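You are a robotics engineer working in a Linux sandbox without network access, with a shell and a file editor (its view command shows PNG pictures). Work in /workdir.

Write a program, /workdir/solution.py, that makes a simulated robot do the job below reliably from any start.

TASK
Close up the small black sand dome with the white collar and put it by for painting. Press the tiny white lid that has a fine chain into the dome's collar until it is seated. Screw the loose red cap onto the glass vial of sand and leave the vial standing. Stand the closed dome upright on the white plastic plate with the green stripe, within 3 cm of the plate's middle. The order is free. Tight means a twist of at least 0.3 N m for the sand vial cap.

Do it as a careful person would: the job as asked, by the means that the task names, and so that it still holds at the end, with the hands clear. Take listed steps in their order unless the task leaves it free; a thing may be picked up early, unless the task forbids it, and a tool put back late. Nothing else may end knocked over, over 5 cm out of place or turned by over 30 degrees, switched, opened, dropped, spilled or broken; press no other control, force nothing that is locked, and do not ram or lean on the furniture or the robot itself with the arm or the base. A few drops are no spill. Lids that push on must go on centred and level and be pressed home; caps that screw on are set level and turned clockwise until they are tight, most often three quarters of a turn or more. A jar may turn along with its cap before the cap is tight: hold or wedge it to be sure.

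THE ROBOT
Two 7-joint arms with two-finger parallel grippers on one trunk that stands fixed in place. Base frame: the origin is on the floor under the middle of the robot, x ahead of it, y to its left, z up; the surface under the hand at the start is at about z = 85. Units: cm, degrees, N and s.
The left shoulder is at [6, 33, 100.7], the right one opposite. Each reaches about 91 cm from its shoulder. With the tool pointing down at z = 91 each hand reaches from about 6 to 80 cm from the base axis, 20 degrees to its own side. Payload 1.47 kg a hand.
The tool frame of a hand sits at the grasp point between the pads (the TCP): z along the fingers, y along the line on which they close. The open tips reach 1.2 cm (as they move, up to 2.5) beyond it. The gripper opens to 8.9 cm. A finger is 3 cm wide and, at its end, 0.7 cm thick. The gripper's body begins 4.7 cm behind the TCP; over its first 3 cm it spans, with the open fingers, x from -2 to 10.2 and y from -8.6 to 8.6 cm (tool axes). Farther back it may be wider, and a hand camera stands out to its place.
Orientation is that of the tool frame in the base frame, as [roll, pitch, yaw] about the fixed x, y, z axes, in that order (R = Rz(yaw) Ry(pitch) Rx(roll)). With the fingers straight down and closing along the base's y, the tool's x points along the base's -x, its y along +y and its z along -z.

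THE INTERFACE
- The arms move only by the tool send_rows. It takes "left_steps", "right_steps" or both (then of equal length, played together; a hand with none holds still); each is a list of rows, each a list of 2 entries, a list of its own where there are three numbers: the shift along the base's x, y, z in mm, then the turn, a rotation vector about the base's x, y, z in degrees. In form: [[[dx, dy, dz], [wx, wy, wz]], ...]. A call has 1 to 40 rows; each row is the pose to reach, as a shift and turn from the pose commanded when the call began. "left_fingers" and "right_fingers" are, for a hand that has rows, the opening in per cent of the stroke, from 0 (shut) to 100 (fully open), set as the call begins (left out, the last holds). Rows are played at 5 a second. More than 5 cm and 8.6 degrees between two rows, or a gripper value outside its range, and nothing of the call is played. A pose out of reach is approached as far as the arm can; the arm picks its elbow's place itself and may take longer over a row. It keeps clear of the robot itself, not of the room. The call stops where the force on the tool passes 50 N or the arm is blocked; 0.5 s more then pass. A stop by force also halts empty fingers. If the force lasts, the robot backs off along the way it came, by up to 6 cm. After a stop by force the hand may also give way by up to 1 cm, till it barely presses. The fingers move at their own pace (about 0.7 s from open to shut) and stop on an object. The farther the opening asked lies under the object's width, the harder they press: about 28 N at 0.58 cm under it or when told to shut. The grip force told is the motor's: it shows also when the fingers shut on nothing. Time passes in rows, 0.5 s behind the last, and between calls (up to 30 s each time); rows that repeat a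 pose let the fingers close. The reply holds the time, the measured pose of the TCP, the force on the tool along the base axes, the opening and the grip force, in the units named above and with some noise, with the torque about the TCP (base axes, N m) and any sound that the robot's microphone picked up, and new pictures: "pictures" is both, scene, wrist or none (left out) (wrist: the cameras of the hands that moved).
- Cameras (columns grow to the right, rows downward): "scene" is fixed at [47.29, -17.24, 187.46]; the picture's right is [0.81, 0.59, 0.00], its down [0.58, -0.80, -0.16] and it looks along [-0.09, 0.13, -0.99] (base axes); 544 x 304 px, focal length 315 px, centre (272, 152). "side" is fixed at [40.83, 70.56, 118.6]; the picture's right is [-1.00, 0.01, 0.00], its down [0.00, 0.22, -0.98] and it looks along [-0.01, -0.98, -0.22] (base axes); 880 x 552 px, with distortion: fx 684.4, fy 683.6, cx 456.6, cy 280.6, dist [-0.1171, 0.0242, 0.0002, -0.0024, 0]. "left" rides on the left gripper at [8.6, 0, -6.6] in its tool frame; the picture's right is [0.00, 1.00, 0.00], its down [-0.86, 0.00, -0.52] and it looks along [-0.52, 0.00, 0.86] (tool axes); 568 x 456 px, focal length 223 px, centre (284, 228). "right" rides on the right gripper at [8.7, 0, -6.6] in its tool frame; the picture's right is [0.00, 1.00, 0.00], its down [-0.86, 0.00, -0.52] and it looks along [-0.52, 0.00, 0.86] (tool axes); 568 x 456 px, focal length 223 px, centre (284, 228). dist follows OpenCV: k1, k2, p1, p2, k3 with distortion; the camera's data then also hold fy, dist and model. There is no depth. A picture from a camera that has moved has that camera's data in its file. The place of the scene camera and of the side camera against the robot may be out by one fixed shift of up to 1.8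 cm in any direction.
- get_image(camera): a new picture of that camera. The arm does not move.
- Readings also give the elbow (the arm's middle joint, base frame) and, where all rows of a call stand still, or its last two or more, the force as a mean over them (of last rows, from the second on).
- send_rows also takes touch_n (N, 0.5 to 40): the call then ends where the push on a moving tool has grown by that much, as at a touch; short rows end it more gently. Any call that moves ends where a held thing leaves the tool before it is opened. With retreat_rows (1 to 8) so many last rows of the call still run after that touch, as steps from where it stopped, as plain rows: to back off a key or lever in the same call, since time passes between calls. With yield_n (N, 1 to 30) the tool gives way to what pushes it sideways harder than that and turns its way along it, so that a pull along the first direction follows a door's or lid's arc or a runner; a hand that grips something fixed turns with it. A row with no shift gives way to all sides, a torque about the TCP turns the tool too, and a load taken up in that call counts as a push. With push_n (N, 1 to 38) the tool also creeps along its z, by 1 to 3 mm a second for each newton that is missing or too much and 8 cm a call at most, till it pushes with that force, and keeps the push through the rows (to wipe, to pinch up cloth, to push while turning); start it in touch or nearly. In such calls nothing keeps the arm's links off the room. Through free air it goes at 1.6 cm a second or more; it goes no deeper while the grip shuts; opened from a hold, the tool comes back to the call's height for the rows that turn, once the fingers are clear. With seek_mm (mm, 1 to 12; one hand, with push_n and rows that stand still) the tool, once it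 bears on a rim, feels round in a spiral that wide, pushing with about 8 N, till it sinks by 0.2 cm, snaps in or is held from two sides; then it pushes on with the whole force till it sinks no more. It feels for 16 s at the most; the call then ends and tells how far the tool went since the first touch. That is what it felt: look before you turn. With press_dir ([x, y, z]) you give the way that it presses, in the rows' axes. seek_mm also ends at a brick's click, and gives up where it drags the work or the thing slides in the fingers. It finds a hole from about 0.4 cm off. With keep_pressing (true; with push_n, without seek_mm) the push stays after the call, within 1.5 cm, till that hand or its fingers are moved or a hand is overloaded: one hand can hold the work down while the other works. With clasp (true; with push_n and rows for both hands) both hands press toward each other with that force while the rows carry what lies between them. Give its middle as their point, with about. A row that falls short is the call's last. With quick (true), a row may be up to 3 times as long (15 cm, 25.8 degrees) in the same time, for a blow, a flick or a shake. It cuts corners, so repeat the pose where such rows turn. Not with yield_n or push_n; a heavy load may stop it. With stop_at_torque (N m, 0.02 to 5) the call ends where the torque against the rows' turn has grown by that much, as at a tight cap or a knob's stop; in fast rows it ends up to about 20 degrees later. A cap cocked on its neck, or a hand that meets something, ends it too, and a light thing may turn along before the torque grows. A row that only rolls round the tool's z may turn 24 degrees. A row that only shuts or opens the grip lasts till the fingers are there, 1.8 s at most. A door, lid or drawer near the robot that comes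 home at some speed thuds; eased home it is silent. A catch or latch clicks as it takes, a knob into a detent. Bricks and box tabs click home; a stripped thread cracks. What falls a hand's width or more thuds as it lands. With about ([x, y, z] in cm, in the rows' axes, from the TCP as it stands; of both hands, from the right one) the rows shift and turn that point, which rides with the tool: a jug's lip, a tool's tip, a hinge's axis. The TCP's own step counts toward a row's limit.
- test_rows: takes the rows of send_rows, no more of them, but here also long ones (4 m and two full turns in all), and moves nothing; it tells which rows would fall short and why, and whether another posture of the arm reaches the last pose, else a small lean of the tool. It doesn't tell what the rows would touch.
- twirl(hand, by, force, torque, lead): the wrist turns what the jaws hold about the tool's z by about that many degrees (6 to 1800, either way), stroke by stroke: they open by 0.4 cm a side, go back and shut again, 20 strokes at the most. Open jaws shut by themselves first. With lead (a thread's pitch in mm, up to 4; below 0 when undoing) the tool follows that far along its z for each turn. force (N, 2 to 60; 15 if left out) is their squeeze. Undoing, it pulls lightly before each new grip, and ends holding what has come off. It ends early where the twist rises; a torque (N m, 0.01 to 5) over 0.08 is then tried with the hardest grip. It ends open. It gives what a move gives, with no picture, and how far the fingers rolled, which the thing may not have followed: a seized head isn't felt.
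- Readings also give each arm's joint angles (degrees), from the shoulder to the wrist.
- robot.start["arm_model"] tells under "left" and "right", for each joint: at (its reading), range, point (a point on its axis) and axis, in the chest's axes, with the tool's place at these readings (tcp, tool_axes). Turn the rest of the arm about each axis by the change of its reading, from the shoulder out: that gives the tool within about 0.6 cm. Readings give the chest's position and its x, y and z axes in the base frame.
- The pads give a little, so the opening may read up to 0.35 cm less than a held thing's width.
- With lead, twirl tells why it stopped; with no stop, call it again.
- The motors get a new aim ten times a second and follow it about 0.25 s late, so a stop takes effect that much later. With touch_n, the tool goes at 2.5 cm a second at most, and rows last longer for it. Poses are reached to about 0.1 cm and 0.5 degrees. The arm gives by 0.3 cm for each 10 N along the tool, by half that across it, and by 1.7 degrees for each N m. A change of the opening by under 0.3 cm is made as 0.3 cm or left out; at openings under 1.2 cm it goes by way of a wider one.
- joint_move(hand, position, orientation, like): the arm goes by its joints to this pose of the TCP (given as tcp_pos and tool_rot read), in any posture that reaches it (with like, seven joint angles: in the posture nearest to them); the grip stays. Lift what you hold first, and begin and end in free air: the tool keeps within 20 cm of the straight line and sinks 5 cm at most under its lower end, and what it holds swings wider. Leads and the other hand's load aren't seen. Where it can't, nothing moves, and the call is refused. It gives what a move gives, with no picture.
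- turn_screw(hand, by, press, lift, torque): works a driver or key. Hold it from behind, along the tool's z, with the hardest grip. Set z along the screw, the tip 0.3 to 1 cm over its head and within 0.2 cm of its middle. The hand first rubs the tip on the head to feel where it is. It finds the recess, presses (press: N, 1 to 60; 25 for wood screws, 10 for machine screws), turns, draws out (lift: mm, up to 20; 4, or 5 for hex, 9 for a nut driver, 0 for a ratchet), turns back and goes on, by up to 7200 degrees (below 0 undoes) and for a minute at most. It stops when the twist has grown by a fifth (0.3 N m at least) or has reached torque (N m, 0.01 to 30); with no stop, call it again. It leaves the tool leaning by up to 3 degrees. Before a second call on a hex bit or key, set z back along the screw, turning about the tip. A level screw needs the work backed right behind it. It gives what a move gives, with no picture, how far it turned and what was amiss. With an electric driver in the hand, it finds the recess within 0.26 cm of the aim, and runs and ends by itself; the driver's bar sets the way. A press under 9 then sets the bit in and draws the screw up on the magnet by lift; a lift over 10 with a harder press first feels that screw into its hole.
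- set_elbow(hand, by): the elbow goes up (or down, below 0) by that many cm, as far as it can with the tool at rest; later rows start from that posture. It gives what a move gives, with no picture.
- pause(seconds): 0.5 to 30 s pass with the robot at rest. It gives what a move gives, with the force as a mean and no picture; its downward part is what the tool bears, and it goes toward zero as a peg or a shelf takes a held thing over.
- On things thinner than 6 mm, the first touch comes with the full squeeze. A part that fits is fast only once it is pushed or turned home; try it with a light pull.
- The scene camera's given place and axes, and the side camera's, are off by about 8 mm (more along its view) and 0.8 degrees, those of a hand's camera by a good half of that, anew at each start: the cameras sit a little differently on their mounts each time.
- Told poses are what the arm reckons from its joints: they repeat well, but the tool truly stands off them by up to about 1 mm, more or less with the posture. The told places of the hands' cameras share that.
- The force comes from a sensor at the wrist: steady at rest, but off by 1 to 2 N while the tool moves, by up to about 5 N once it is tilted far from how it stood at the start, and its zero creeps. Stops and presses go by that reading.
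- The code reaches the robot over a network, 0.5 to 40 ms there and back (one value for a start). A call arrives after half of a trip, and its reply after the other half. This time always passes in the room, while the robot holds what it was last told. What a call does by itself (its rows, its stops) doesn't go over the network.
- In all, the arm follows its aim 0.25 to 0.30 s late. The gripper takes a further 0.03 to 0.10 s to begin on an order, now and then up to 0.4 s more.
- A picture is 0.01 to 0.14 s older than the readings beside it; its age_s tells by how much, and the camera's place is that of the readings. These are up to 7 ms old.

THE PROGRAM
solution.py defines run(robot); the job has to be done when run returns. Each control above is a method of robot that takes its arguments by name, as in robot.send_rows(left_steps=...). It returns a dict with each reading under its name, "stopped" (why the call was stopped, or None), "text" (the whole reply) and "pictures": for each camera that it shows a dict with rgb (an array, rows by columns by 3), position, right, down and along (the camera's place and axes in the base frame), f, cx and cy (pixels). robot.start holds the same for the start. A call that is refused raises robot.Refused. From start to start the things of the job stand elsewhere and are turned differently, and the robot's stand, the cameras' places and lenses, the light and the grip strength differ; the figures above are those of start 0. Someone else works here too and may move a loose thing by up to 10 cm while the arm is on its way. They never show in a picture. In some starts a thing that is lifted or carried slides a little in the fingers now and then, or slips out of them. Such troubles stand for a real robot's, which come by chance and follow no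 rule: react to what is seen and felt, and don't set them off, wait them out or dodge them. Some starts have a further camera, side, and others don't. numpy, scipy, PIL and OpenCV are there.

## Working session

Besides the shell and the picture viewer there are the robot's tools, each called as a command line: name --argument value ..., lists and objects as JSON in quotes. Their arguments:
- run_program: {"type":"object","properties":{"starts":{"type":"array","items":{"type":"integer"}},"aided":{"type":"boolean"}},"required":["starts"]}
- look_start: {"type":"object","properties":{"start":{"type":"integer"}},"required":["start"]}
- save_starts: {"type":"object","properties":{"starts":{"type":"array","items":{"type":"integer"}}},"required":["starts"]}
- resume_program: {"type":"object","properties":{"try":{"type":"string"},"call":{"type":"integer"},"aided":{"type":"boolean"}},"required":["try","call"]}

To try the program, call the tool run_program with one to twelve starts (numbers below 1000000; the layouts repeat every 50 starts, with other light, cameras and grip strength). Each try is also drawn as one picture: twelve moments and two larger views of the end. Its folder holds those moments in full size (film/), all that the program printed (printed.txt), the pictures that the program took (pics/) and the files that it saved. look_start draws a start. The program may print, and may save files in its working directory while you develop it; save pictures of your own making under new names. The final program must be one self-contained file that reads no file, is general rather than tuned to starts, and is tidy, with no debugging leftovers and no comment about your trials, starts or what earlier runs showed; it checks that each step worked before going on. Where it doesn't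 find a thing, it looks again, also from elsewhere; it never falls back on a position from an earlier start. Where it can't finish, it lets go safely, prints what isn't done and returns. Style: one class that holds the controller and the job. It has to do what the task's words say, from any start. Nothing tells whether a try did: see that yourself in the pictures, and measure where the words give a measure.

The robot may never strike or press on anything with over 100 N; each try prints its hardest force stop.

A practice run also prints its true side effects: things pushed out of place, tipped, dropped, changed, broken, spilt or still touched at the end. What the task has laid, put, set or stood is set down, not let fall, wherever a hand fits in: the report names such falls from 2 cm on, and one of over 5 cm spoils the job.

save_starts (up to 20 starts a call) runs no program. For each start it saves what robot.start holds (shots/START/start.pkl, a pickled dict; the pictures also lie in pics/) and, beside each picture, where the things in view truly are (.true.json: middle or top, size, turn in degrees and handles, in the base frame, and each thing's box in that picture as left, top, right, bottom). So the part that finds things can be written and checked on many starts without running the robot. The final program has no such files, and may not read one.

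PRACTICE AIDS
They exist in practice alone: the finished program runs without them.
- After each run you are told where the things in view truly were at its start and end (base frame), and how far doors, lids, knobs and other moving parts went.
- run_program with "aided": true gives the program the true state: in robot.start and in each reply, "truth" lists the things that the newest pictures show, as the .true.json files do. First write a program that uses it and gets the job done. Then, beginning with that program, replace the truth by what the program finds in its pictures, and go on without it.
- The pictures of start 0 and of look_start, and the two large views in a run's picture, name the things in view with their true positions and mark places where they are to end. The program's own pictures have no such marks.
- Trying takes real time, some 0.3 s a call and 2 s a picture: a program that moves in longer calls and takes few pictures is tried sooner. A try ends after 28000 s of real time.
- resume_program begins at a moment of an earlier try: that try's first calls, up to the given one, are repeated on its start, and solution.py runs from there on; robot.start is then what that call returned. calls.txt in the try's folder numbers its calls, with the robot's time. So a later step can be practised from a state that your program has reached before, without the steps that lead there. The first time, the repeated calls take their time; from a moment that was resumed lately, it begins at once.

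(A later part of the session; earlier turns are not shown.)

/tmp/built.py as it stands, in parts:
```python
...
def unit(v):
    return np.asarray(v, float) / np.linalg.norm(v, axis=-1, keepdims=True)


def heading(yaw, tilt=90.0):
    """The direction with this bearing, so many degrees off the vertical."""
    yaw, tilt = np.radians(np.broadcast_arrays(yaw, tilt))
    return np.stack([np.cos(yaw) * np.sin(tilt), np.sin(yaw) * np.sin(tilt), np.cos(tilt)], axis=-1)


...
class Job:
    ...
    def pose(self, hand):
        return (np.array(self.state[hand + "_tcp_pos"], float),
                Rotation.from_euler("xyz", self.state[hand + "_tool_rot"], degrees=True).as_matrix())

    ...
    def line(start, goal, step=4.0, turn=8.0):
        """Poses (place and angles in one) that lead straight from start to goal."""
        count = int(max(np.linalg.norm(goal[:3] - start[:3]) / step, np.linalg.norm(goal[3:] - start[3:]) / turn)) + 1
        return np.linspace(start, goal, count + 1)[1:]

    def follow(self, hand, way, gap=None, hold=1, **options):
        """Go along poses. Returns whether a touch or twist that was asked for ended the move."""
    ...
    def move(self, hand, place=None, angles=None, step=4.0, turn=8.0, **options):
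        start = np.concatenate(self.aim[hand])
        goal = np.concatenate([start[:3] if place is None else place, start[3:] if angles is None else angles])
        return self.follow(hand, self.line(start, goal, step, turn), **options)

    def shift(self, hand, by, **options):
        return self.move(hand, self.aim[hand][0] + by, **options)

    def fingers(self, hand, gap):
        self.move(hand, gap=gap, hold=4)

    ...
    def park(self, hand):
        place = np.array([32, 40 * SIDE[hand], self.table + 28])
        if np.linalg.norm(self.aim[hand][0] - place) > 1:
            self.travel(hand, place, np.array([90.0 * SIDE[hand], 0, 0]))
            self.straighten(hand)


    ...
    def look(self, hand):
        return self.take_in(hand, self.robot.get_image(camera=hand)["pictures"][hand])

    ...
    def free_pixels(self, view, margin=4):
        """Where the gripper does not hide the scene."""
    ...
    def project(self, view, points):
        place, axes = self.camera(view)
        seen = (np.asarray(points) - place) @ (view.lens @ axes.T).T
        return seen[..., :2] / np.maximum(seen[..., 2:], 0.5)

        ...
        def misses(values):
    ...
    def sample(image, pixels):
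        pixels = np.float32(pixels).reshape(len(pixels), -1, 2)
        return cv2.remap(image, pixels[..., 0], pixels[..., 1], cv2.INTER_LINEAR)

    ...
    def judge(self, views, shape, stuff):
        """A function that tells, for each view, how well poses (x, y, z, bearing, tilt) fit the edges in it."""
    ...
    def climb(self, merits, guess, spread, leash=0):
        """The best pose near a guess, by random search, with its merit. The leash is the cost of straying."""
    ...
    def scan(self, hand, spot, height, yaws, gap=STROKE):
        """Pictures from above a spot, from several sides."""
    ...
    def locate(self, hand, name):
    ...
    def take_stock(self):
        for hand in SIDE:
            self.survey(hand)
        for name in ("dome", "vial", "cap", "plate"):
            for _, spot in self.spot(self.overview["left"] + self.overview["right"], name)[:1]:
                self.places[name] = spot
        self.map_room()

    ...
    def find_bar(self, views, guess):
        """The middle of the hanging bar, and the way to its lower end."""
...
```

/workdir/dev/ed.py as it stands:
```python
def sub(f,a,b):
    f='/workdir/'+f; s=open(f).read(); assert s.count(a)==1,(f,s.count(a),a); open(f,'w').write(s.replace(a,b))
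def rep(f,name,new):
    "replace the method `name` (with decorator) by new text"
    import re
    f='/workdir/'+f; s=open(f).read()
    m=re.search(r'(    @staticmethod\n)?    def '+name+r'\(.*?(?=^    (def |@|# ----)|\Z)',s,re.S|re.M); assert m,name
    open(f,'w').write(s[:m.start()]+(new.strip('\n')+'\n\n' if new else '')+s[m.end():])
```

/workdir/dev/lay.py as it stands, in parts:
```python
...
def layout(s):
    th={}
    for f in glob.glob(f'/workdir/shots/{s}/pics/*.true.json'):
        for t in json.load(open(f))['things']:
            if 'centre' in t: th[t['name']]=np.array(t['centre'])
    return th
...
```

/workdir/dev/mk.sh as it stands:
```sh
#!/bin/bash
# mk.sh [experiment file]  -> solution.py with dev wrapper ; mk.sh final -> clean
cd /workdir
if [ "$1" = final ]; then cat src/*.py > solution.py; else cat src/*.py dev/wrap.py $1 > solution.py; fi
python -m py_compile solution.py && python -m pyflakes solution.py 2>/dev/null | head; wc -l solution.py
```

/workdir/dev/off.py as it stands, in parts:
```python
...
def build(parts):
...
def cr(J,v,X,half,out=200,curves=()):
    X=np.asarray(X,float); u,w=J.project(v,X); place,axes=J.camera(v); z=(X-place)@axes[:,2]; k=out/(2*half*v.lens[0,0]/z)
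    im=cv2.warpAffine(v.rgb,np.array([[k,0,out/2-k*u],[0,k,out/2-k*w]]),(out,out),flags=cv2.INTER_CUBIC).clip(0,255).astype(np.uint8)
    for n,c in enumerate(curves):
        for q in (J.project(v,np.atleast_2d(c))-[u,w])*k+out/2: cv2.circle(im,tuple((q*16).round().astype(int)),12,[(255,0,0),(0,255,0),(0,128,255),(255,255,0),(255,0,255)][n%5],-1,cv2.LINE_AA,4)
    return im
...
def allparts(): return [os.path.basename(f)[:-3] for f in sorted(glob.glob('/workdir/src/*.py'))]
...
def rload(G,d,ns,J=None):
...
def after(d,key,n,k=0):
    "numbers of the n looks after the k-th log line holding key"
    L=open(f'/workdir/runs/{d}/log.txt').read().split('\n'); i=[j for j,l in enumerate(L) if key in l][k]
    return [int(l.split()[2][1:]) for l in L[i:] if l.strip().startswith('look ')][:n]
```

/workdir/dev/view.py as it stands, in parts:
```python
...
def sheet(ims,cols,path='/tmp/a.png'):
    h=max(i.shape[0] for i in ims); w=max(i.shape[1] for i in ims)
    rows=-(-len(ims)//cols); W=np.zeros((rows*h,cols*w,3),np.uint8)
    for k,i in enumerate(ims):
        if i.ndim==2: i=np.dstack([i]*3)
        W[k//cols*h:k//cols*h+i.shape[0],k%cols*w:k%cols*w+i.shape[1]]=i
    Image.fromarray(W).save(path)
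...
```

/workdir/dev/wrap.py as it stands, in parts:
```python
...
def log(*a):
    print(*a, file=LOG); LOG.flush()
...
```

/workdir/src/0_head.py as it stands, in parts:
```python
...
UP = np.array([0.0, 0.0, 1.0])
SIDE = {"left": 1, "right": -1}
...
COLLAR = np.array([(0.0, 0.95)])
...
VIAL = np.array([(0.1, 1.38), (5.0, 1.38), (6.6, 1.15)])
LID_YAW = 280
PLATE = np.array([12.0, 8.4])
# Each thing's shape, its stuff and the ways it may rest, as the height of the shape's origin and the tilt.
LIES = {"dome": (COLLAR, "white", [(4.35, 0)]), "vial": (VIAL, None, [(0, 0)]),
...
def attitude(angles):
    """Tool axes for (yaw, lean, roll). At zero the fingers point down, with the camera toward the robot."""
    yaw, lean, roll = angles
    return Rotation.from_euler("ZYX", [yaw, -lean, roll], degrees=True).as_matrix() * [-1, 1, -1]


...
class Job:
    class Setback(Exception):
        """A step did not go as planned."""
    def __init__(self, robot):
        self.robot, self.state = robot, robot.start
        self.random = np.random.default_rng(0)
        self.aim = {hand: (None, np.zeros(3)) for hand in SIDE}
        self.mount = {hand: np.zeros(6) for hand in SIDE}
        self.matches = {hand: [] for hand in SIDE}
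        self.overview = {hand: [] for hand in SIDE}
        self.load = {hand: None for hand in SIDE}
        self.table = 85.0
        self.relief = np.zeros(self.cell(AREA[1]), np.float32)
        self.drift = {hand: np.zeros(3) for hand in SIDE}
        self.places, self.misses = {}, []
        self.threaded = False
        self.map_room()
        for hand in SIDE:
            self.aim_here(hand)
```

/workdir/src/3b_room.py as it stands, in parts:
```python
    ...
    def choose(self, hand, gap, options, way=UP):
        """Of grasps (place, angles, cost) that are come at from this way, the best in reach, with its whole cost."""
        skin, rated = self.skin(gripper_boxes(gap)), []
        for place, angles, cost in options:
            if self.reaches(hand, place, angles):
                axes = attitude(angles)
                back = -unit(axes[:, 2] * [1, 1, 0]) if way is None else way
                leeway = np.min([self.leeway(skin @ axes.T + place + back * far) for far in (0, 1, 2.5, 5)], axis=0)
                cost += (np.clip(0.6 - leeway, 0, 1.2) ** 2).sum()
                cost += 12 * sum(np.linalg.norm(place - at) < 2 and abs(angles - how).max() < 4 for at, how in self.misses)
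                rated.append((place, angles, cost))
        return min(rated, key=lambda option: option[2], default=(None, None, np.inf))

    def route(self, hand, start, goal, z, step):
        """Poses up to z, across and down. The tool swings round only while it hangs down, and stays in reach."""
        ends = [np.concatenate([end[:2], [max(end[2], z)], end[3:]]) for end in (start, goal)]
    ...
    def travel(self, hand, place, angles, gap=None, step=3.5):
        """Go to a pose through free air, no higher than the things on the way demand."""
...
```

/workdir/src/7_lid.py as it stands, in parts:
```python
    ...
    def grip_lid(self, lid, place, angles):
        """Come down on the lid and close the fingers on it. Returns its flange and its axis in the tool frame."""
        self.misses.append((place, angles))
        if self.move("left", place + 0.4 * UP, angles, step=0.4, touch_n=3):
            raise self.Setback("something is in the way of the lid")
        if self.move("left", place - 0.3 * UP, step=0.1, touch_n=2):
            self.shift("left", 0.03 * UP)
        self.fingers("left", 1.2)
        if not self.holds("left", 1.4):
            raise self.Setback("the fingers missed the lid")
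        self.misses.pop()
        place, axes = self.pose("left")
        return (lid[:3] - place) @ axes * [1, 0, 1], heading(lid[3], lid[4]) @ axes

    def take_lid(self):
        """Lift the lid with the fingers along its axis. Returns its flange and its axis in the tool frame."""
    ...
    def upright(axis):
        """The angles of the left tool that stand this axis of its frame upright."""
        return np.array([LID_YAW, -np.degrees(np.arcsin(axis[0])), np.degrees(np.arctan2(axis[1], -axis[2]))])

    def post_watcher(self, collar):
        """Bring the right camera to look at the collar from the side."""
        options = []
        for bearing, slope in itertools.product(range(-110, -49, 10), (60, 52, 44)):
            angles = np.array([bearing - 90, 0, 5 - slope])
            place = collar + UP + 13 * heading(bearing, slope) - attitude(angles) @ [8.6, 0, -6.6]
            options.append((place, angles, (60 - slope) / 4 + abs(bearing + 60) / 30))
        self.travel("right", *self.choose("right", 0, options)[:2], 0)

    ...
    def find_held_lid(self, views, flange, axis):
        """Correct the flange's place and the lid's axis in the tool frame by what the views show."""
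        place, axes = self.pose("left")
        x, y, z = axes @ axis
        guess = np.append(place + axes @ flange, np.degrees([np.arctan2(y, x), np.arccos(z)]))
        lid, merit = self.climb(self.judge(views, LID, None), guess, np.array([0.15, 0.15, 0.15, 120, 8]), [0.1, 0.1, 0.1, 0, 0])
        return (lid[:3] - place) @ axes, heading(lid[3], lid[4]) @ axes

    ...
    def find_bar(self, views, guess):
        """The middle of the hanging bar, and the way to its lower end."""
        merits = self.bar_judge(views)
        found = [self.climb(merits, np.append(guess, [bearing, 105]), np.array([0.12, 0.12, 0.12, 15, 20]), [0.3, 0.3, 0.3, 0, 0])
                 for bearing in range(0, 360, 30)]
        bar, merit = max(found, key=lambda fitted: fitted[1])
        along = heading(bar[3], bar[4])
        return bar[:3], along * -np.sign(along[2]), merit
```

View /tmp/a.png

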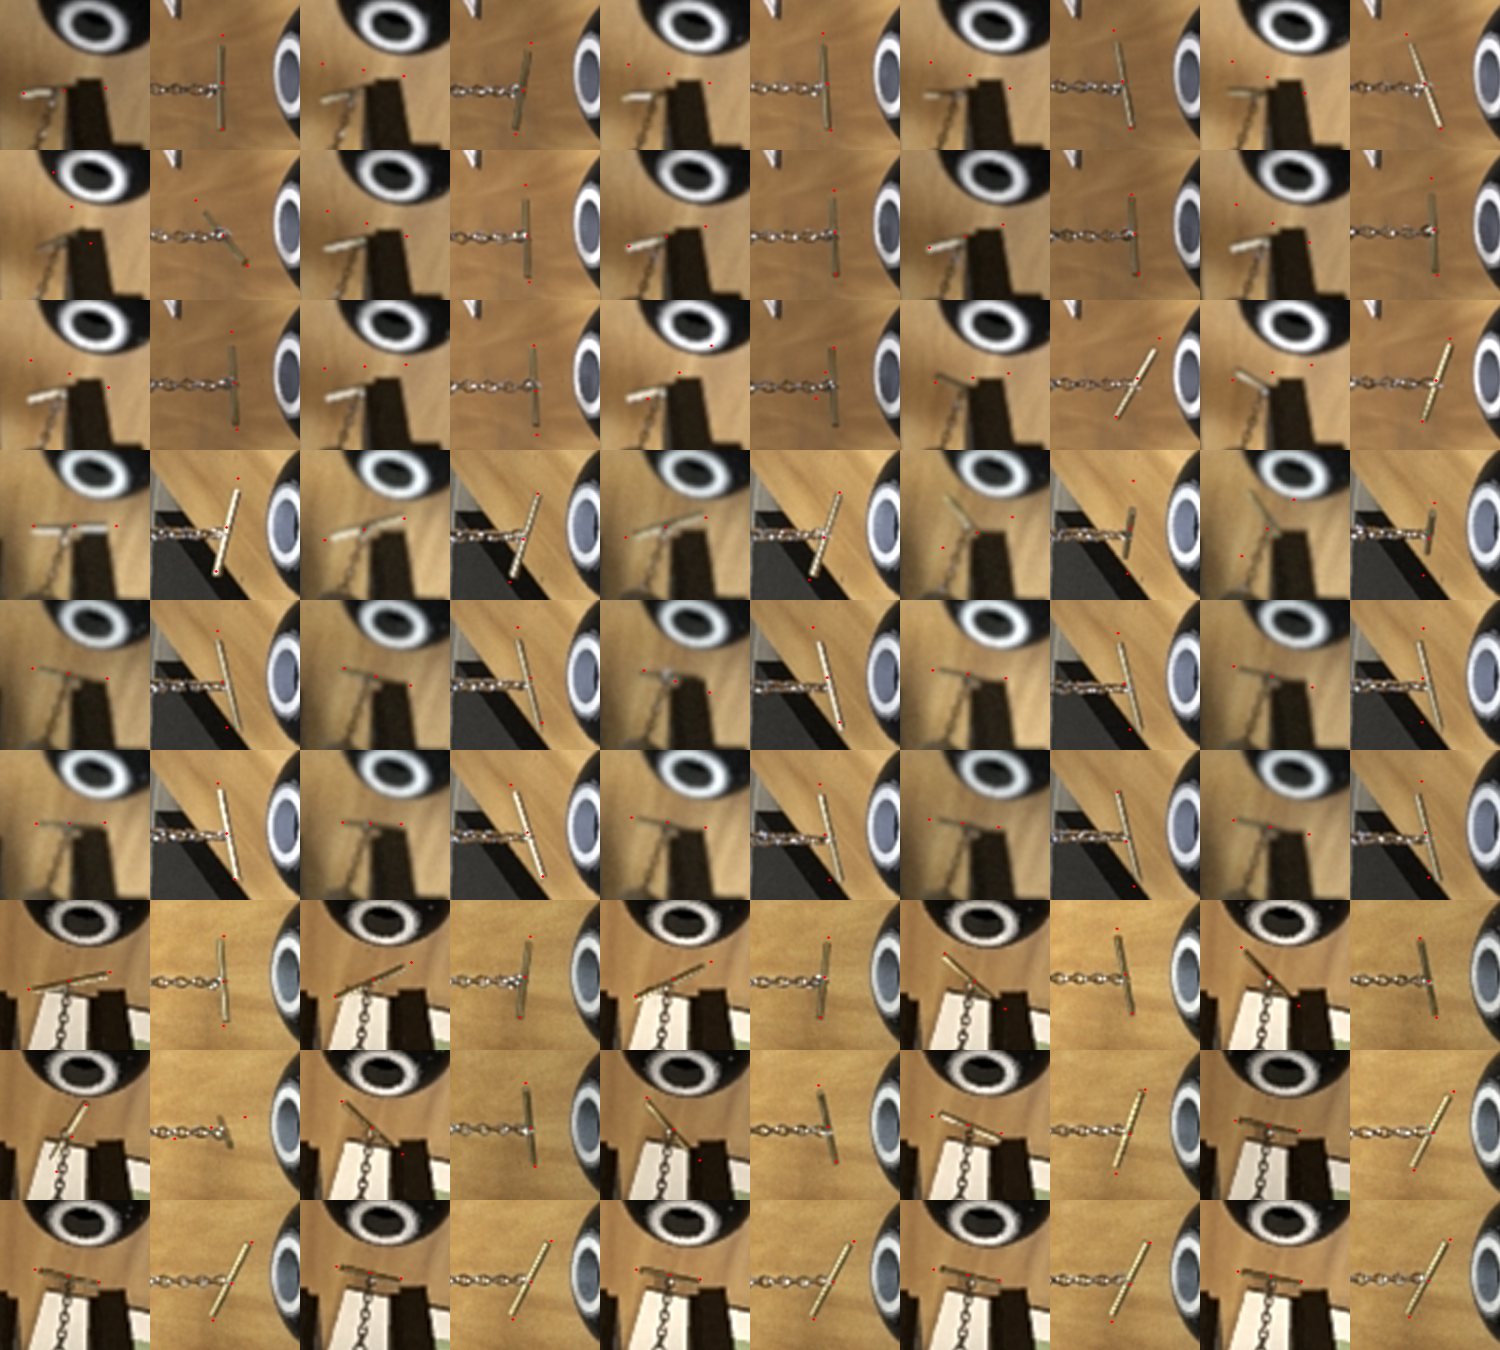

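```bash
cd /workdir/dev; cat > t.py <<'E'
from off import *
import re
G=build(allparts())
ims=[]
for s in (5,0,14):
  d=f'033_start{s}'; L=open(f'/workdir/runs/{d}/log.txt').read()
  for m in list(re.finditer(r'>find_bar\(\(<v(\d+)>,<v(\d+)>\),\[(.*?)\]\).*\n<find_bar.*\n(?:.*\n)*?.*look l v(\d+).*\n.*look r v(\d+).*\n(?:.*\n)*?RES (.*)',L))[:12]:
    J,V=rload(G,d,[int(m[k]) for k in (1,2,4,5)]); g=np.array(m[3].split(),float)-[0,0,1.6]
    a=cr(J,V[3],g,2,130); V[3].rgb=np.clip(128+110*(V[3].log-V[1].log),0,255); b=cr(J,V[3],g,2,130)
    cv2.putText(a,m[6][-2:],(2,14),0,.5,(255,0,0),1)
    ims+= [cr(J,V[2],g,2,130),a,b]
sheet(ims,12)
E
python t.py
```

```text
(no output)
```

View /tmp/a.png

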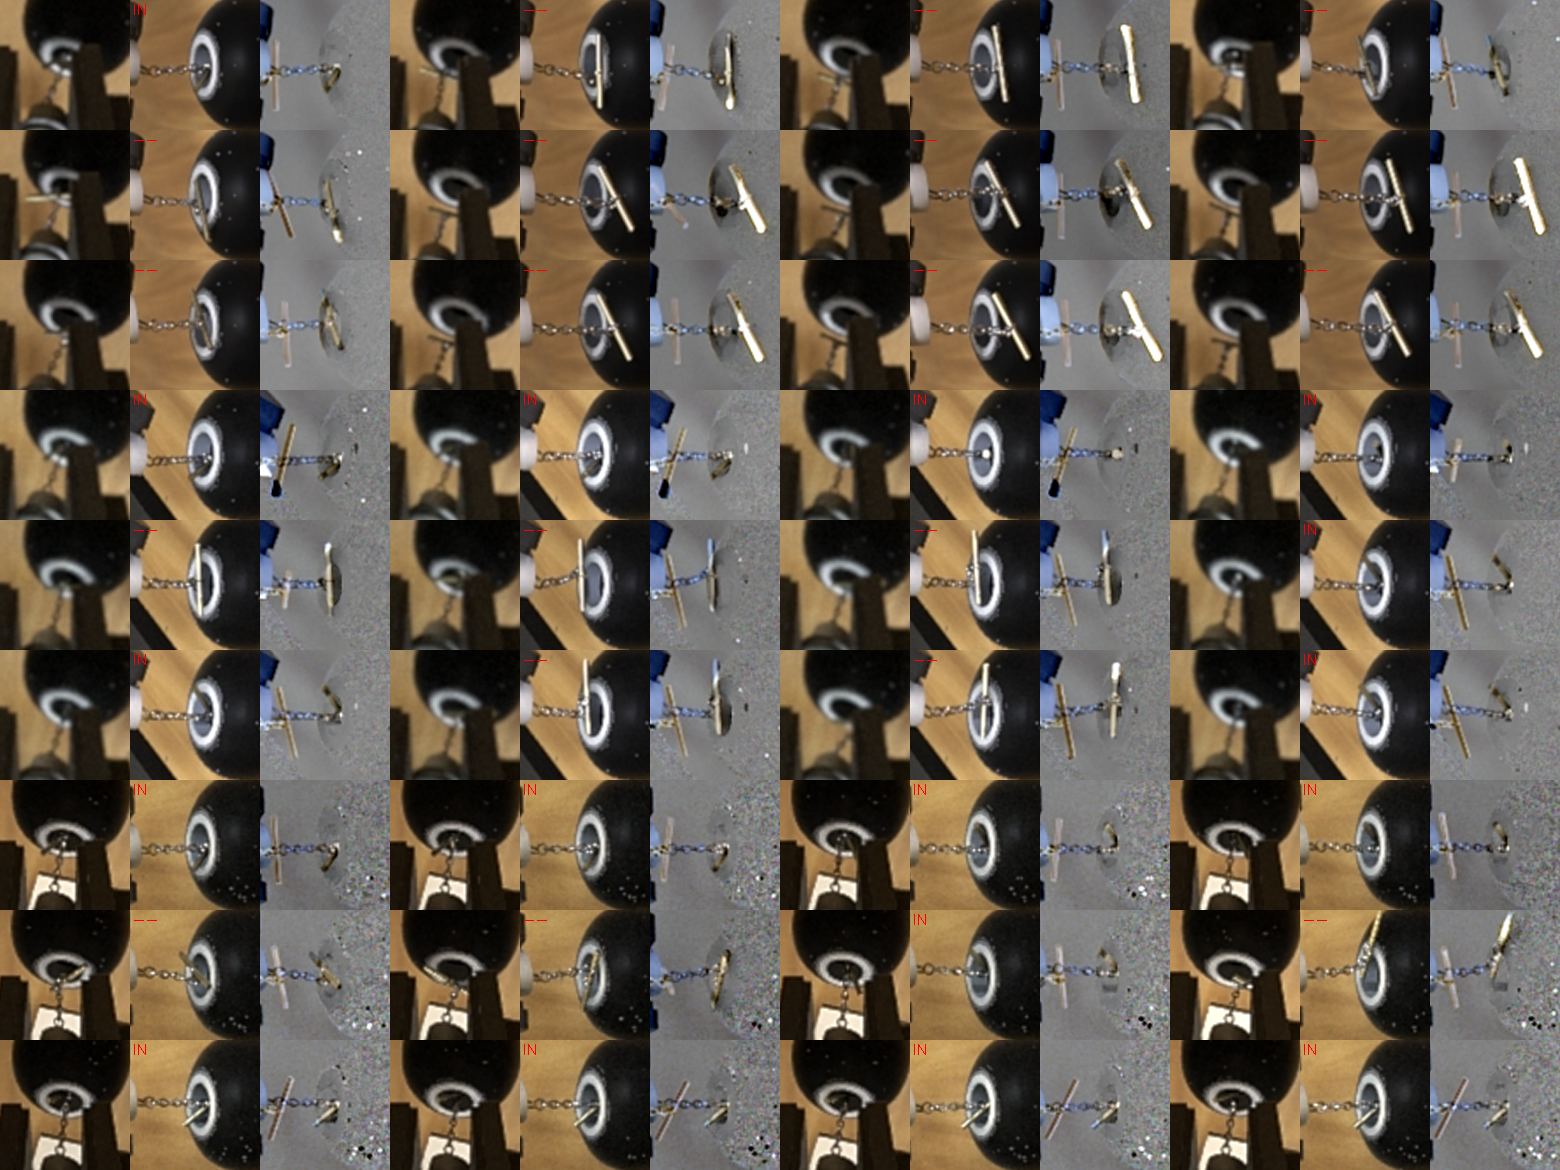

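```bash
cd /workdir/dev; cat > t.py <<'E'
from off import *
import re
G=build(allparts()); heading=G['heading']; unit=G['unit']
def bar_judge(self, views, logs):
        images = [cv2.GaussianBlur(np.dstack([log, np.float32(view.free)]), (0, 0), 0.7) for view,log in zip(views,logs)]
        marks = np.linspace(-1.4,1.4,28); w=np.where(abs(marks)<1.05,1,-.6)*(abs(marks)>.15)
        def merits(poses):
            points, found = poses[:, None, :3] + heading(poses[:, 3], poses[:, 4])[:, None] * marks[:, None], []
            for view, image in zip(views, images):
                pixels = self.project(view, points)
                span = pixels[:, -1:] - pixels[:, :1] + 1e-6
                on, *beside = (self.sample(image, pixels + unit(span)[..., ::-1] * [far, -far]) for far in (0, 3, -3))
                ridge = np.linalg.norm(on[..., :3] - np.array(beside)[..., :3], axis=3).min(0)
                seen = (ridge / (ridge + K) - 0.35) * on[..., 3]
                found.append(seen @ w * np.linalg.norm(span[:, 0], axis=1) / 900)
            return np.array(found)
        return merits
R=[]
for s in (5,0,14):
  d=f'033_start{s}'; L=open(f'/workdir/runs/{d}/log.txt').read()
  for m in list(re.finditer(r'>find_bar\(\(<v(\d+)>,<v(\d+)>\),\[(.*?)\]\).*\n<find_bar.*\n(?:.*\n)*?.*look l v(\d+).*\n.*look r v(\d+).*\n(?:.*\n)*?RES (.*)',L)):
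    J,V=rload(G,d,[int(m[k]) for k in (2,5)]); collar=np.array(m[3].split(),float)-[0,0,1.8]
    v=V[0]; f,mm=J.climb(J.judge([v],G['COLLAR'],'white'),np.append(collar,[0,0]),np.array([.15,.15,.15,0,0]),[.2,.2,.2,0,0])
    for v in V: v.told=v.told[0]+collar-f[:3],v.told[1]
    r=[]
    for K in (.15,.3):
        me=bar_judge(J,V[1:],[V[1].log-V[0].log])
        best=max((J.climb(me,np.r_[collar+[0,0,.1],b,90],np.array([.5,.5,0,30,8]),[.01,.01,0,0,0]) for b in range(0,180,30)),key=lambda x:x[1])
        r.append(round(best[1],2))
    R.append((m[6][-2:],r,s,m[5],(best[0]-np.r_[collar,0,0]).round(1),m[6].split('] ')[1]))
for x in sorted(R,key=lambda x:x[1][1]): print(*x)
E
python t.py
```

```text
IN [np.float64(0.26), np.float64(0.13)] 0 79 [ -0.2   0.3   0.1 124.4  87.8] [ 0.04 -0.14 -0.38
IN [np.float64(0.25), np.float64(0.14)] 5 58 [ -0.4  -0.1   0.1 111.7 101.8] [-0.06 -0.04 -0.29
IN [np.float64(0.28), np.float64(0.15)] 14 77 [-0.4 -0.9  0.1 19.5 78.4] [ 0.02 -0.04 -0.21
IN [np.float64(0.3), np.float64(0.15)] 14 84 [-0.3 -0.8  0.1 18.1 73.1] [ 0.02 -0.04 -0.31
IN [np.float64(0.28), np.float64(0.15)] 14 103 [ 0.1  0.5  0.1 87.8 81. ] [ 0.22 -0.04 -0.21
IN [np.float64(0.24), np.float64(0.15)] 14 150 [ -0.3   0.2   0.1 109.6  91.6] [ 0.02  0.06 -0.21
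IN [np.float64(0.3), np.float64(0.15)] 14 156 [  0.4  -0.8   0.1 162.1  87.3] [-0.08 -0.04 -0.31
IN [np.float64(0.28), np.float64(0.16)] 0 72 [ -0.3   0.8   0.1 108.5  68.8] [ 0.14 -0.04 -0.38
IN [np.float64(0.28), np.float64(0.16)] 14 136 [ -0.2   0.    0.1 111.9  90.9] [ 0.02 -0.04 -0.21
IN [np.float64(0.28), np.float64(0.17)] 0 58 [ -0.3  -0.2   0.1 -36.2  82.4] [-0.06 -0.14 -0.28
IN [np.float64(0.28), np.float64(0.17)] 0 65 [ -0.3  -0.2   0.1 -40.7  79. ] [-0.06 -0.14 -0.38
IN [np.float64(0.27), np.float64(0.17)] 0 129 [ 0.4  0.2  0.1 91.7 99.6] [ 0.14 -0.04 -0.28
IN [np.float64(0.32), np.float64(0.17)] 14 70 [ -0.4  -0.2   0.1 -63.5  76. ] [-0.08 -0.04 -0.21
IN [np.float64(0.33), np.float64(0.17)] 14 117 [ -0.2   0.1   0.1 112.   88.4] [ 0.02  0.06 -0.21
IN [np.float64(0.34), np.float64(0.17)] 14 123 [  0.5  -0.8   0.1 -13.5  95.5] [ 0.02  0.06 -0.21
-- [np.float64(0.31), np.float64(0.18)] 14 90 [ 0.1  0.1  0.1 59.8 87. ] [ 0.22 -0.04  0.29
IN [np.float64(0.32), np.float64(0.19)] 14 63 [ -0.4  -0.2   0.1 -65.6  78.5] [-0.08 -0.04 -0.21
IN [np.float64(0.29), np.float64(0.2)] 0 136 [  0.4   0.    0.1  92.  105.2] [ 0.14 -0.14 -0.28
IN [np.float64(0.27), np.float64(0.2)] 0 143 [  0.4  -0.    0.1  92.1 105.2] [ 0.04 -0.14 -0.28
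IN [np.float64(0.29), np.float64(0.2)] 14 129 [ -0.3   0.2   0.1 114.3  85.6] [ 0.02  0.06 -0.21
IN [np.float64(0.34), np.float64(0.21)] 5 138 [ -0.2   0.4   0.1 131.4 117.7] [ 0.14 -0.34 -0.79
IN [np.float64(0.29), np.float64(0.21)] 14 143 [ -0.3   0.2   0.1 111.2  90.2] [-0.08  0.06 -0.21
IN [np.float64(0.29), np.float64(0.22)] 0 111 [  0.4   0.1   0.1  91.6 104.6] [ 0.14 -0.14 -0.28
IN [np.float64(0.31), np.float64(0.23)] 0 104 [ 0.4  0.1  0.1 90.2 99. ] [ 0.14 -0.14 -0.28
-- [np.float64(0.43), np.float64(0.26)] 5 112 [ 0.1 -0.1  0.1 32.2 90.6] [ 0.24 -0.24  0.21
-- [np.float64(0.4), np.float64(0.26)] 5 151 [ -0.4  -0.3   0.1 130.7  83.5] [-0.36 -0.34  0.21
-- [np.float64(0.44), np.float64(0.29)] 5 79 [ -0.1   0.2   0.1 -26.8  65.3] [0.04 0.06 0.21
-- [np.float64(0.44), np.float64(0.29)] 14 96 [ -0.   -0.2   0.1  -6.7 102.9] [-0.08 -0.34  0.29
-- [np.float64(0.48), np.float64(0.33)] 5 85 [ -0.4   0.1   0.1 170.1 109.8] [-0.36 -0.24  0.21
-- [np.float64(0.57), np.float64(0.42)] 5 145 [  0.4  -0.4   0.1   5.8 113.9] [ 0.44 -0.54  0.21
-- [np.float64(0.59), np.float64(0.44)] 0 91 [ 0.   0.4  0.1 24.7 76.2] [0.14 0.26 0.22
-- [np.float64(0.57), np.float64(0.45)] 0 85 [  0.1   0.2   0.1 184.9 110.4] [ 0.24 -0.14  0.22
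-- [np.float64(0.59), np.float64(0.48)] 14 110 [  0.7  -0.1   0.1 178.2  67.4] [ 0.82 -0.44  0.29
-- [np.float64(0.63), np.float64(0.5)] 0 149 [  0.4   0.4   0.1 225.3  91.8] [0.54 0.16 0.12
-- [np.float64(0.67), np.float64(0.54)] 0 117 [ 0.3  0.4  0.1 43.7 96.8] [0.44 0.16 0.22
-- [np.float64(0.69), np.float64(0.56)] 5 65 [-0.2 -0.7  0.1 13.1 99.7] [-0.16 -0.64  0.21
-- [np.float64(0.68), np.float64(0.56)] 0 97 [ 0.2  0.4  0.1 17.4 77.1] [0.44 0.16 0.22
-- [np.float64(0.67), np.float64(0.57)] 5 131 [-0.1 -1.3  0.1 -6.  52.9] [ 0.04 -1.14  0.01
-- [np.float64(0.7), np.float64(0.59)] 0 123 [ 0.4  0.   0.1 25.  90.7] [ 0.54 -0.34  0.22
-- [np.float64(0.7), np.float64(0.61)] 5 98 [ 0.  -1.3  0.1  8.9 61.9] [ 0.04 -1.14  0.01
-- [np.float64(0.71), np.float64(0.63)] 5 118 [-0.1 -1.4  0.1 -4.9 54.1] [-0.06 -1.24  0.01
-- [np.float64(0.72), np.float64(0.64)] 5 91 [-0.2 -1.5  0.1 27.6 73.4] [-0.06 -1.24 -0.09
-- [np.float64(0.79), np.float64(0.73)] 5 124 [-0.1 -1.8  0.1 17.4 64.8] [ 0.04 -1.34 -0.19
-- [np.float64(0.85), np.float64(0.79)] 5 72 [-0.  -1.2  0.1 11.5 87.5] [ 0.04 -1.14  0.01
-- [np.float64(0.86), np.float64(0.8)] 5 105 [-0.1 -1.7  0.1 -3.5 64.8] [ 0.04 -1.34 -0.09
```

```bash
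cd /workdir/dev; cat e21.py | head -80; cat lay.py; cat > t.py <<'E'
from lay import layout
import numpy as np
for s in range(30):
    L=layout(s); print(s, L)
E
python t.py | cut -c1-200
```

```text
def run(robot):
    b=B(robot); T={}
    pickle.dump(robot.start,open('start.pkl','wb'))
    def shot(h,n):
        r=b.shot(h,n)
        for t in r['truth']:
            if 'centre' in t: T[t['name']]=np.array(t['centre'])
    park={'left':([30,42,115],30),'right':([30,-42,115],-30)}
    def ring(h,c,z,yaws,rad,n):
        for k,y in enumerate(yaws):
            b.move(h,np.r_[c[:2],z]+head(y)*(rad-8.6),y,step=4.8,ang=8.4); shot(h,f'{n}{k}')
    b.move('right',*park['right'],step=4.8)
    for h,s in (('left',1),('right',-1)):
        for k,(x,y,yaw,lean) in enumerate([(46,24,10,0),(62,26,70,-25),(60,10,30,10),(52,16,150,-10),(44,2,100,-25)]):
            b.move(h,[x,y*s,109],(yaw*s,lean),step=4.8,ang=8.4); shot(h,f'{h[0]}s{k}')
        if s>0:
            b.move(h,[60,20,106],40,step=4.8)
            ring(h,T['chained dome lid'],97,(40,105,170,235),5,'lid')
            b.move(h,b.cmd[h][0]+Z*6)
            ring(h,T['sand dome'],95,(200,120,40),5,'dome')
            ring(h,T['sand dome'],95,(90,),8.6,'domep')
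            b.move(h,b.cmd[h][0]+Z*8); b.move(h,*park[h],step=4.8)
        else:
            ring(h,T['sand vial cap'],96,(-100,-190),6,'cap')
            ring(h,T['sand vial'],96,(-230,-150,-70),6,'vial')
            r=robot.test_rows(right_steps=[[[0,0,50],[0,0,0]],[[500,300,50],[0,0,0]]]); print({k:v for k,v in r.items() if k!='pictures'})
            r=robot.test_rows(right_steps=[[[0,0,50],[0,0,0]]]); print(r['text'])
    pickle.dump(T,open('T.pkl','wb'))
import json,glob,numpy as np
def layout(s):
    th={}
    for f in glob.glob(f'/workdir/shots/{s}/pics/*.true.json'):
        for t in json.load(open(f))['things']:
            if 'centre' in t: th[t['name']]=np.array(t['centre'])
    return th
if __name__=='__main__':
  for s in range(30):
    t=layout(s); v,d,p,c=[t[k][:2] for k in('sand vial','sand dome','styrene plate','sand vial cap')]
    L=lambda q:int(np.hypot(*(q-[6,33]))); R=lambda q:int(np.hypot(*(q-[6,-33])))
    print(s,'v',v.round().astype(int),L(v),R(v),'d',d.round().astype(int),L(d),R(d),'p',p.round().astype(int),L(p),R(p),'c',L(c),R(c),'vd',int(np.hypot(*(v-d))))
0 {'sand dome': array([36.9,  5. , 87.2]), 'sand vial': array([ 33.6, -18.5,  88.3]), 'styrene plate': array([ 45.9, -35.5,  85.2]), 'sand vial cap': array([ 51. , -23. ,  85.5]), 'brass wire offcut':
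1 {'sand dome': array([55.9, 11.8, 87.2]), 'sand vial': array([ 49.5, -14.3,  88.3]), 'styrene plate': array([42. ,  5.5, 85.2]), 'sand vial cap': array([ 56. , -13. ,  85.5]), 'brass wire offcut': ar
2 {'sand dome': array([37.4,  6.8, 87.2]), 'sand vial': array([48.3, -4.7, 88.3]), 'styrene plate': array([ 46. , -32. ,  85.2]), 'sand vial cap': array([ 51. , -23. ,  85.5]), 'pin vice': array([ 56.
3 {'sand dome': array([52.6,  8.5, 87.2]), 'sand vial': array([38.4,  4.2, 88.3]), 'styrene plate': array([40.7, -6.3, 85.2]), 'brass wire offcut': array([61. ,  6.5, 85.2]), 'sand vial cap': array([ 
4 {'sand dome': array([54.8,  8.5, 87.2]), 'sand vial': array([ 42.8, -21.9,  88.3]), 'styrene plate': array([44.4, -5.7, 85.2]), 'sand vial cap': array([ 56. , -18. ,  85.5]), 'pin vice': array([ 61.
5 {'sand dome': array([57.2, -5.8, 87.2]), 'sand vial': array([ 51.2, -13.2,  88.3]), 'styrene plate': array([ 44.3, -27.5,  85.2]), 'sand vial cap': array([ 56. , -23. ,  85.5]), 'pin vice': array([ 
6 {'sand dome': array([52.3,  4.6, 87.2]), 'sand vial': array([41.9,  1.8, 88.3]), 'styrene plate': array([35.5, 14.5, 85.2]), 'sand vial cap': array([ 51. , -13. ,  85.5]), 'brass wire offcut': array
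7 {'sand dome': array([46.4, -1.7, 87.2]), 'sand vial': array([47.5,  5.9, 88.3]), 'styrene plate': array([ 47.7, -21.4,  85.2]), 'sand vial cap': array([ 56. , -18. ,  85.5]), 'brass wire offcut': ar
8 {'sand dome': array([38.4, -0.3, 87.2]), 'sand vial': array([45.3,  1.3, 88.3]), 'styrene plate': array([ 33.8, -26.3,  85.2]), 'sand vial cap': array([ 51. , -23. ,  85.5]), 'ruled memo pad': array
9 {'sand dome': array([38.9,  7.4, 87.2]), 'sand vial': array([ 51.8, -17.5,  88.3]), 'styrene plate': array([ 46. , -33.7,  85.2]), 'sand vial cap': array([ 51. , -23. ,  85.5]), 'ruled memo pad': ar
10 {'sand dome': array([49.4,  4.7, 87.2]), 'sand vial': array([ 53. , -12.8,  88.3]), 'styrene plate': array([ 50.4, -31.8,  85.2]), 'sand vial cap': array([ 56. , -23. ,  85.5]), 'pin vice': array([
11 {'sand dome': array([39.6, -3.4, 87.2]), 'sand vial': array([47.6, -8.1, 88.3]), 'styrene plate': array([ 36.7, -29.1,  85.2]), 'brass wire offcut': array([56. , -3.5, 85.2]), 'sand vial cap': arra
12 {'sand dome': array([38.4, 14.4, 87.2]), 'sand vial': array([43.5,  1.6, 88.3]), 'styrene plate': array([ 36.2, -10.4,  85.2]), 'needle file': array([56.7, 43.5, 85.1]), 'sand vial cap': array([ 51
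13 {'sand dome': array([43.7, -2.2, 87.2]), 'sand vial': array([ 38.8, -17.7,  88.3]), 'styrene plate': array([ 40.7, -28.8,  85.2]), 'steam dome': array([69.4, 15.6, 89.4]), 'ruled memo pad': array([
14 {'sand dome': array([31. ,  1.3, 87.2]), 'sand vial': array([ 34. , -19.1,  88.3]), 'styrene plate': array([ 36.2, -12.1,  85.2]), 'sand vial cap': array([ 46. , -23. ,  85.5]), 'brass wire offcut'
15 {'sand dome': array([45.1, -0.7, 87.2]), 'sand vial': array([54.5, -1.6, 88.3]), 'styrene plate': array([ 42.5, -34.1,  85.2]), 'sand vial cap': array([ 56. , -18. ,  85.5]), 'brass wire offcut': a
16 {'sand dome': array([41.8, -5.2, 87.2]), 'sand vial': array([51. , 12.7, 88.3]), 'styrene plate': array([ 38.7, -17.4,  85.2]), 'sand vial cap': array([ 51. , -23. ,  85.5]), 'pin vice': array([ 56
17 {'sand dome': array([44.7,  7.1, 87.2]), 'sand vial': array([58.1,  7.2, 88.3]), 'styrene plate': array([ 43.6, -17.9,  85.2]), 'sand vial cap': array([ 56. , -23. ,  85.5]), 'pin vice': array([ 61
18 {'sand dome': array([40.3,  7.2, 87.2]), 'sand vial': array([ 56.3, -30.1,  88.3]), 'styrene plate': array([ 43.5, -34. ,  85.2]), 'ruled memo pad': array([69.7, 13.5, 85.2]), 'pin vice': array([ 6
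19 {'sand dome': array([41.2,  9.4, 87.2]), 'sand vial': array([46.1, 17.9, 88.3]), 'styrene plate': array([42.3, -8.2, 85.2]), 'sand vial cap': array([ 51. , -18. ,  85.5]), 'pin vice': array([ 56.7,
20 {'sand dome': array([43.5, -0.6, 87.2]), 'sand vial': array([ 50.1, -30.8,  88.3]), 'styrene plate': array([ 39.8, -38.4,  85.2]), 'sand vial cap': array([ 51. , -23. ,  85.5]), 'ruled memo pad': a
21 {'sand dome': array([44.2,  6. , 87.2]), 'sand vial': array([ 51.4, -17.8,  88.3]), 'styrene plate': array([ 34.9, -20.3,  85.2]), 'sand vial cap': array([ 51. , -13. ,  85.5]), 'pin vice': array([
22 {'sand dome': array([ 45. , -11.7,  87.2]), 'sand vial': array([ 43. , -21.8,  88.3]), 'styrene plate': array([36.9,  1.2, 85.2]), 'brass wire offcut': array([56. , -3.5, 85.2]), 'sand vial cap': a
23 {'sand dome': array([36.7, 10.9, 87.2]), 'sand vial': array([ 51.9, -27.5,  88.3]), 'styrene plate': array([ 37. , -11.6,  85.2]), 'sand vial cap': array([ 51. , -18. ,  85.5]), 'fine paint brush':
24 {'sand dome': array([48. ,  8.1, 87.2]), 'sand vial': array([31.6,  8.1, 88.3]), 'styrene plate': array([ 48. , -24. ,  85.2]), 'sand vial cap': array([ 51. , -13. ,  85.5]), 'pin vice': array([56.
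25 {'sand dome': array([46.4,  2.1, 87.2]), 'sand vial': array([47.6, 13.3, 88.3]), 'styrene plate': array([ 34.7, -28.1,  85.2]), 'needle file': array([56.7, 33.5, 85.1]), 'red marking pen': array([6
26 {'sand dome': array([34.3, -0.4, 87.2]), 'sand vial': array([31.6, 10.3, 88.3]), 'styrene plate': array([ 34.1, -23. ,  85.2]), 'sand vial cap': array([ 46. , -18. ,  85.5]), 'pin vice': array([ 51
27 {'sand dome': array([ 51.5, -11.8,  87.2]), 'sand vial': array([57.3,  8. , 88.3]), 'styrene plate': array([40.8, -7.1, 85.2]), 'sand vial cap': array([ 56. , -23. ,  85.5]), 'pin vice': array([ 61
28 {'sand dome': array([45. ,  8. , 87.2]), 'sand vial': array([ 39.6, -17.9,  88.3]), 'styrene plate': array([35.8,  8.7, 85.2]), 'sand vial cap': array([ 51. , -13. ,  85.5]), 'brass wire offcut': a
29 {'sand dome': array([56.2, 11.1, 87.2]), 'sand vial': array([ 48.4, -20.7,  88.3]), 'styrene plate': array([42.5, 11.6, 85.2]), 'sand vial cap': array([ 56. , -13. ,  85.5]), 'brass wire offcut': a
```

```bash
cd /workdir/dev; for f in e1[0-9].py e20.py; do echo "== $f $(wc -l < $f) $(grep -c -i 'peck\|stop_at_torque' $f)"; done; grep -l stop_at_torque e*.py
```

```text
== e10.py 24 0
== e11.py 23 0
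== e12.py 23 0
== e13.py 22 0
== e14.py 27 0
== e15.py 17 0
== e16.py 6 0
== e17.py 23 0
== e18.py 9 0
== e19.py 13 1
== e20.py 25 0
e19.py
```

```bash
cd /workdir/dev; cat e19.py; cat > t2.py <<'E'
from ed import *
sub('src/3b_room.py','''                rated.append((place, angles, cost))
        return min(rated, key=lambda option: option[2], default=(None, None, np.inf))
''','''                rated.append((place, angles, cost))
        place, angles, cost = min(rated, key=lambda option: option[2], default=(None, None, np.inf))
        self.chosen = [(place, angles)] if rated else []
        return place, angles, cost
''')
sub('src/3b_room.py','> 40]','> 65]')
sub('src/0_head.py','self.places, self.misses = {}, []','self.places, self.chosen, self.misses = {}, [], []')
sub('src/0_head.py','''        self.drift = {hand: np.zeros(3) for hand in SIDE}
''','')
sub('src/0_head.py','LID_YAW = 280\n','LID_YAW = 280\nCHAIN = 3.2\n')
sub('src/7_lid.py','''        self.misses.append((place, angles))
''','')
sub('src/7_lid.py','''        self.misses.pop()
''','')
rep('src/7_lid.py','post_watcher','''
    def watch_posts(self, collar):
        """Two poses from which the right camera sees the collar from the side."""
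        posts, wanted = [], -55
        for _ in range(2):
            options = []
            for aside, slope in itertools.product(range(-15, 16, 5), (60, 52, 44, 30)):
                angles = np.array([wanted + aside - 90, 0, 5 - slope])
                place = collar + UP + 13 * heading(wanted + aside, slope) - attitude(angles) @ [8.6, 0, -6.6]
                options.append((place, angles, (60 - slope) / 4 + abs(aside) / 30))
            place, angles, _ = self.choose("right", 0, options)
            if place is None:
                raise self.Setback("the right hand finds no place to watch the collar from")
            posts.append((place, angles))
            wanted = angles[0] + 40
        return posts
''')
rep('src/7_lid.py','watch','''
    def watch(self, posts, collar, earlier=None):
        """Pictures from the posts and from the left hand, brought to agree on the collar, or else as earlier ones were."""
        order, views = sorted(range(2), key=lambda k: abs(posts[k][1][0] - self.aim["right"][1][0])), {}
        for k in order:
            if np.linalg.norm(self.aim["right"][0] - posts[k][0]) > 0.1:
                self.travel("right", *posts[k], 0)
            views[k] = self.look("right")
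        views = [views[0], views[1], self.look("left")]
        for k, view in enumerate(views):
            view.free = self.free_pixels(view, 1)
            if earlier:
                view.drift = earlier[k].drift
            else:
                found, merit = self.climb(self.judge([view], COLLAR, "white"), np.append(collar, [0, 0]),
                                          np.array([0.15, 0.15, 0.15, 0, 0]), [0.2, 0.2, 0.2, 0, 0])
                if merit < 0.3 and view.hand == "right":
                    raise self.Setback("the dome is not where it was")
                view.drift = collar - found[:3]
            view.told = view.told[0] + view.drift, view.told[1]
        return views
''')
rep('src/7_lid.py','bar_judge','''
    def bar_judge(self, views, logs):
        """A function that tells, for each view, how well thin lines in it fit poses of the bar at the chain's end."""
        images = [cv2.GaussianBlur(np.dstack([log, np.float32(view.free)]), (0, 0), 0.7) for view, log in zip(views, logs)]
        marks = np.linspace(-1.4, 1.4, 28)
        weights = np.select([abs(marks) < 0.15, abs(marks) < 1.05], [0, 1], -0.6)

        def merits(poses):
            points, found = poses[:, None, :3] + heading(poses[:, 3], poses[:, 4])[:, None] * marks[:, None], []
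            for view, image in zip(views, images):
                pixels = self.project(view, points)
                span = pixels[:, -1:] - pixels[:, :1] + 1e-6
                on, *beside = (self.sample(image, pixels + unit(span)[..., ::-1] * [far, -far]) for far in (0, 3, -3))
                ridge = np.linalg.norm(on[..., :3] - np.array(beside)[..., :3], axis=3).min(0)
                found.append((ridge / (ridge + 0.15) - 0.35) * on[..., 3] @ weights * np.linalg.norm(span[:, 0], axis=1) / 900)
            return np.array(found)

        return merits
''')
sub('src/7_lid.py','merits = self.bar_judge(views)','merits = self.bar_judge(views, [view.log for view in views])')
E
python t2.py; cat > /tmp/x.py <<'E'
SHOW=('toggle','lid')
def main(J):
    J.take_stock()
    collar=J.locate('left','dome')[:3]
    flange,axis=J.take_lid()
    posts=J.watch_posts(collar)
    a=J.upright(axis)
    over=collar+CHAIN*UP-attitude(a)@flange
    J.travel('left',over+2.2*UP,a,step=2)
    for k in range(8):
        J.move('left',over+1.8*UP,step=.3,hold=25)
        before=J.watch(posts,collar)
        c,d,m=J.find_bar(before,collar+1.8*UP); over=J.aim['left'][0]+collar-c
        log('DRIFT',[v.drift for v in before],'err',c-J.robot.T['lid chain toggle']['centre'])
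        u=d*[1,1,0]
        if k==0: u=np.cross(u,UP)*.5
        way=[np.concatenate(J.aim['left'])]
        for r,z,st in [(-.95,1,.3),(-.95,.1,.15),(.65,.1,.06),(0,-.3,.08)]: way+=list(J.line(way[-1],np.r_[over+u*r+z*UP,a],st))
        J.follow('left',np.array(way[1:]),hold=2); V=J.watch(posts,collar,before)
        t=np.array(J.robot.T['lid chain toggle']['centre'])-collar
        ok=t[2]<0.05 and np.hypot(*t[:2])<.55
        log('RES',d,t,'IN' if ok else '--')
        J.move('left',over-1.2*UP,step=.15,hold=3); V=J.watch(posts,collar,before)
        t=np.array(J.robot.T['lid chain toggle']['centre'])-collar
        ok=t[2]<-.5 and np.hypot(*t[:2])<.9
        log('DEEP',d,t,'IN' if ok else '--')
        if ok: break
    else: return
    flange,_=J.find_held_lid(V,flange,axis)
    log('ERR',J.pose('left')[0]+J.pose('left')[1]@flange-J.robot.T['chained dome lid']['centre'])
    R=attitude(a); d=-unit(R[:,2]*[1,1,0])
    goal=collar+.4*d+.6*UP-R@flange
    J.move('left',goal+.5*UP,step=.2)
    J.move('left',goal-.2*UP,step=.05,touch_n=2); log('STAND',J.aim['left'][0]-goal)
    J.watch(posts,collar,before)
    J.fingers('left',2.4); J.shift('left',-R[:,2]*4,step=.5)
    log('STOOD',J.watch(posts,collar))
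    J.park('right')
    V=J.scan('left',collar,9.5,(280,200,120,40))
E
./mk.sh /tmp/x.py
```

```text
def run(robot):
    b=B(robot); h='right'; g='left'
    p=b.pose(h)[0]; Y=-270
    b.move(h,gap=0,hold=3); b.say(h)
    for k in range(9):
        b.move(h,None,Y-40,ang=6,hold=2,stop_at_torque=.34,push_n=4); b.say(h); b.say(g); tr(b.shot(g),'vial')
        if b.last['stopped']: break
        b.move(h,gap=3.8,hold=2)
        b.move(h,None,Y+40); b.move(h,gap=0,hold=3)
    for k in range(3):
        b.last=robot.pause(seconds=1); b.say(h); b.say(g)
    for k in range(6):
        b.move(h,None,b.cmd[h][1]-[1,0,0],hold=2); b.say(h); b.say(g); tr(b.shot(g),'vial')
863 solution.py
```

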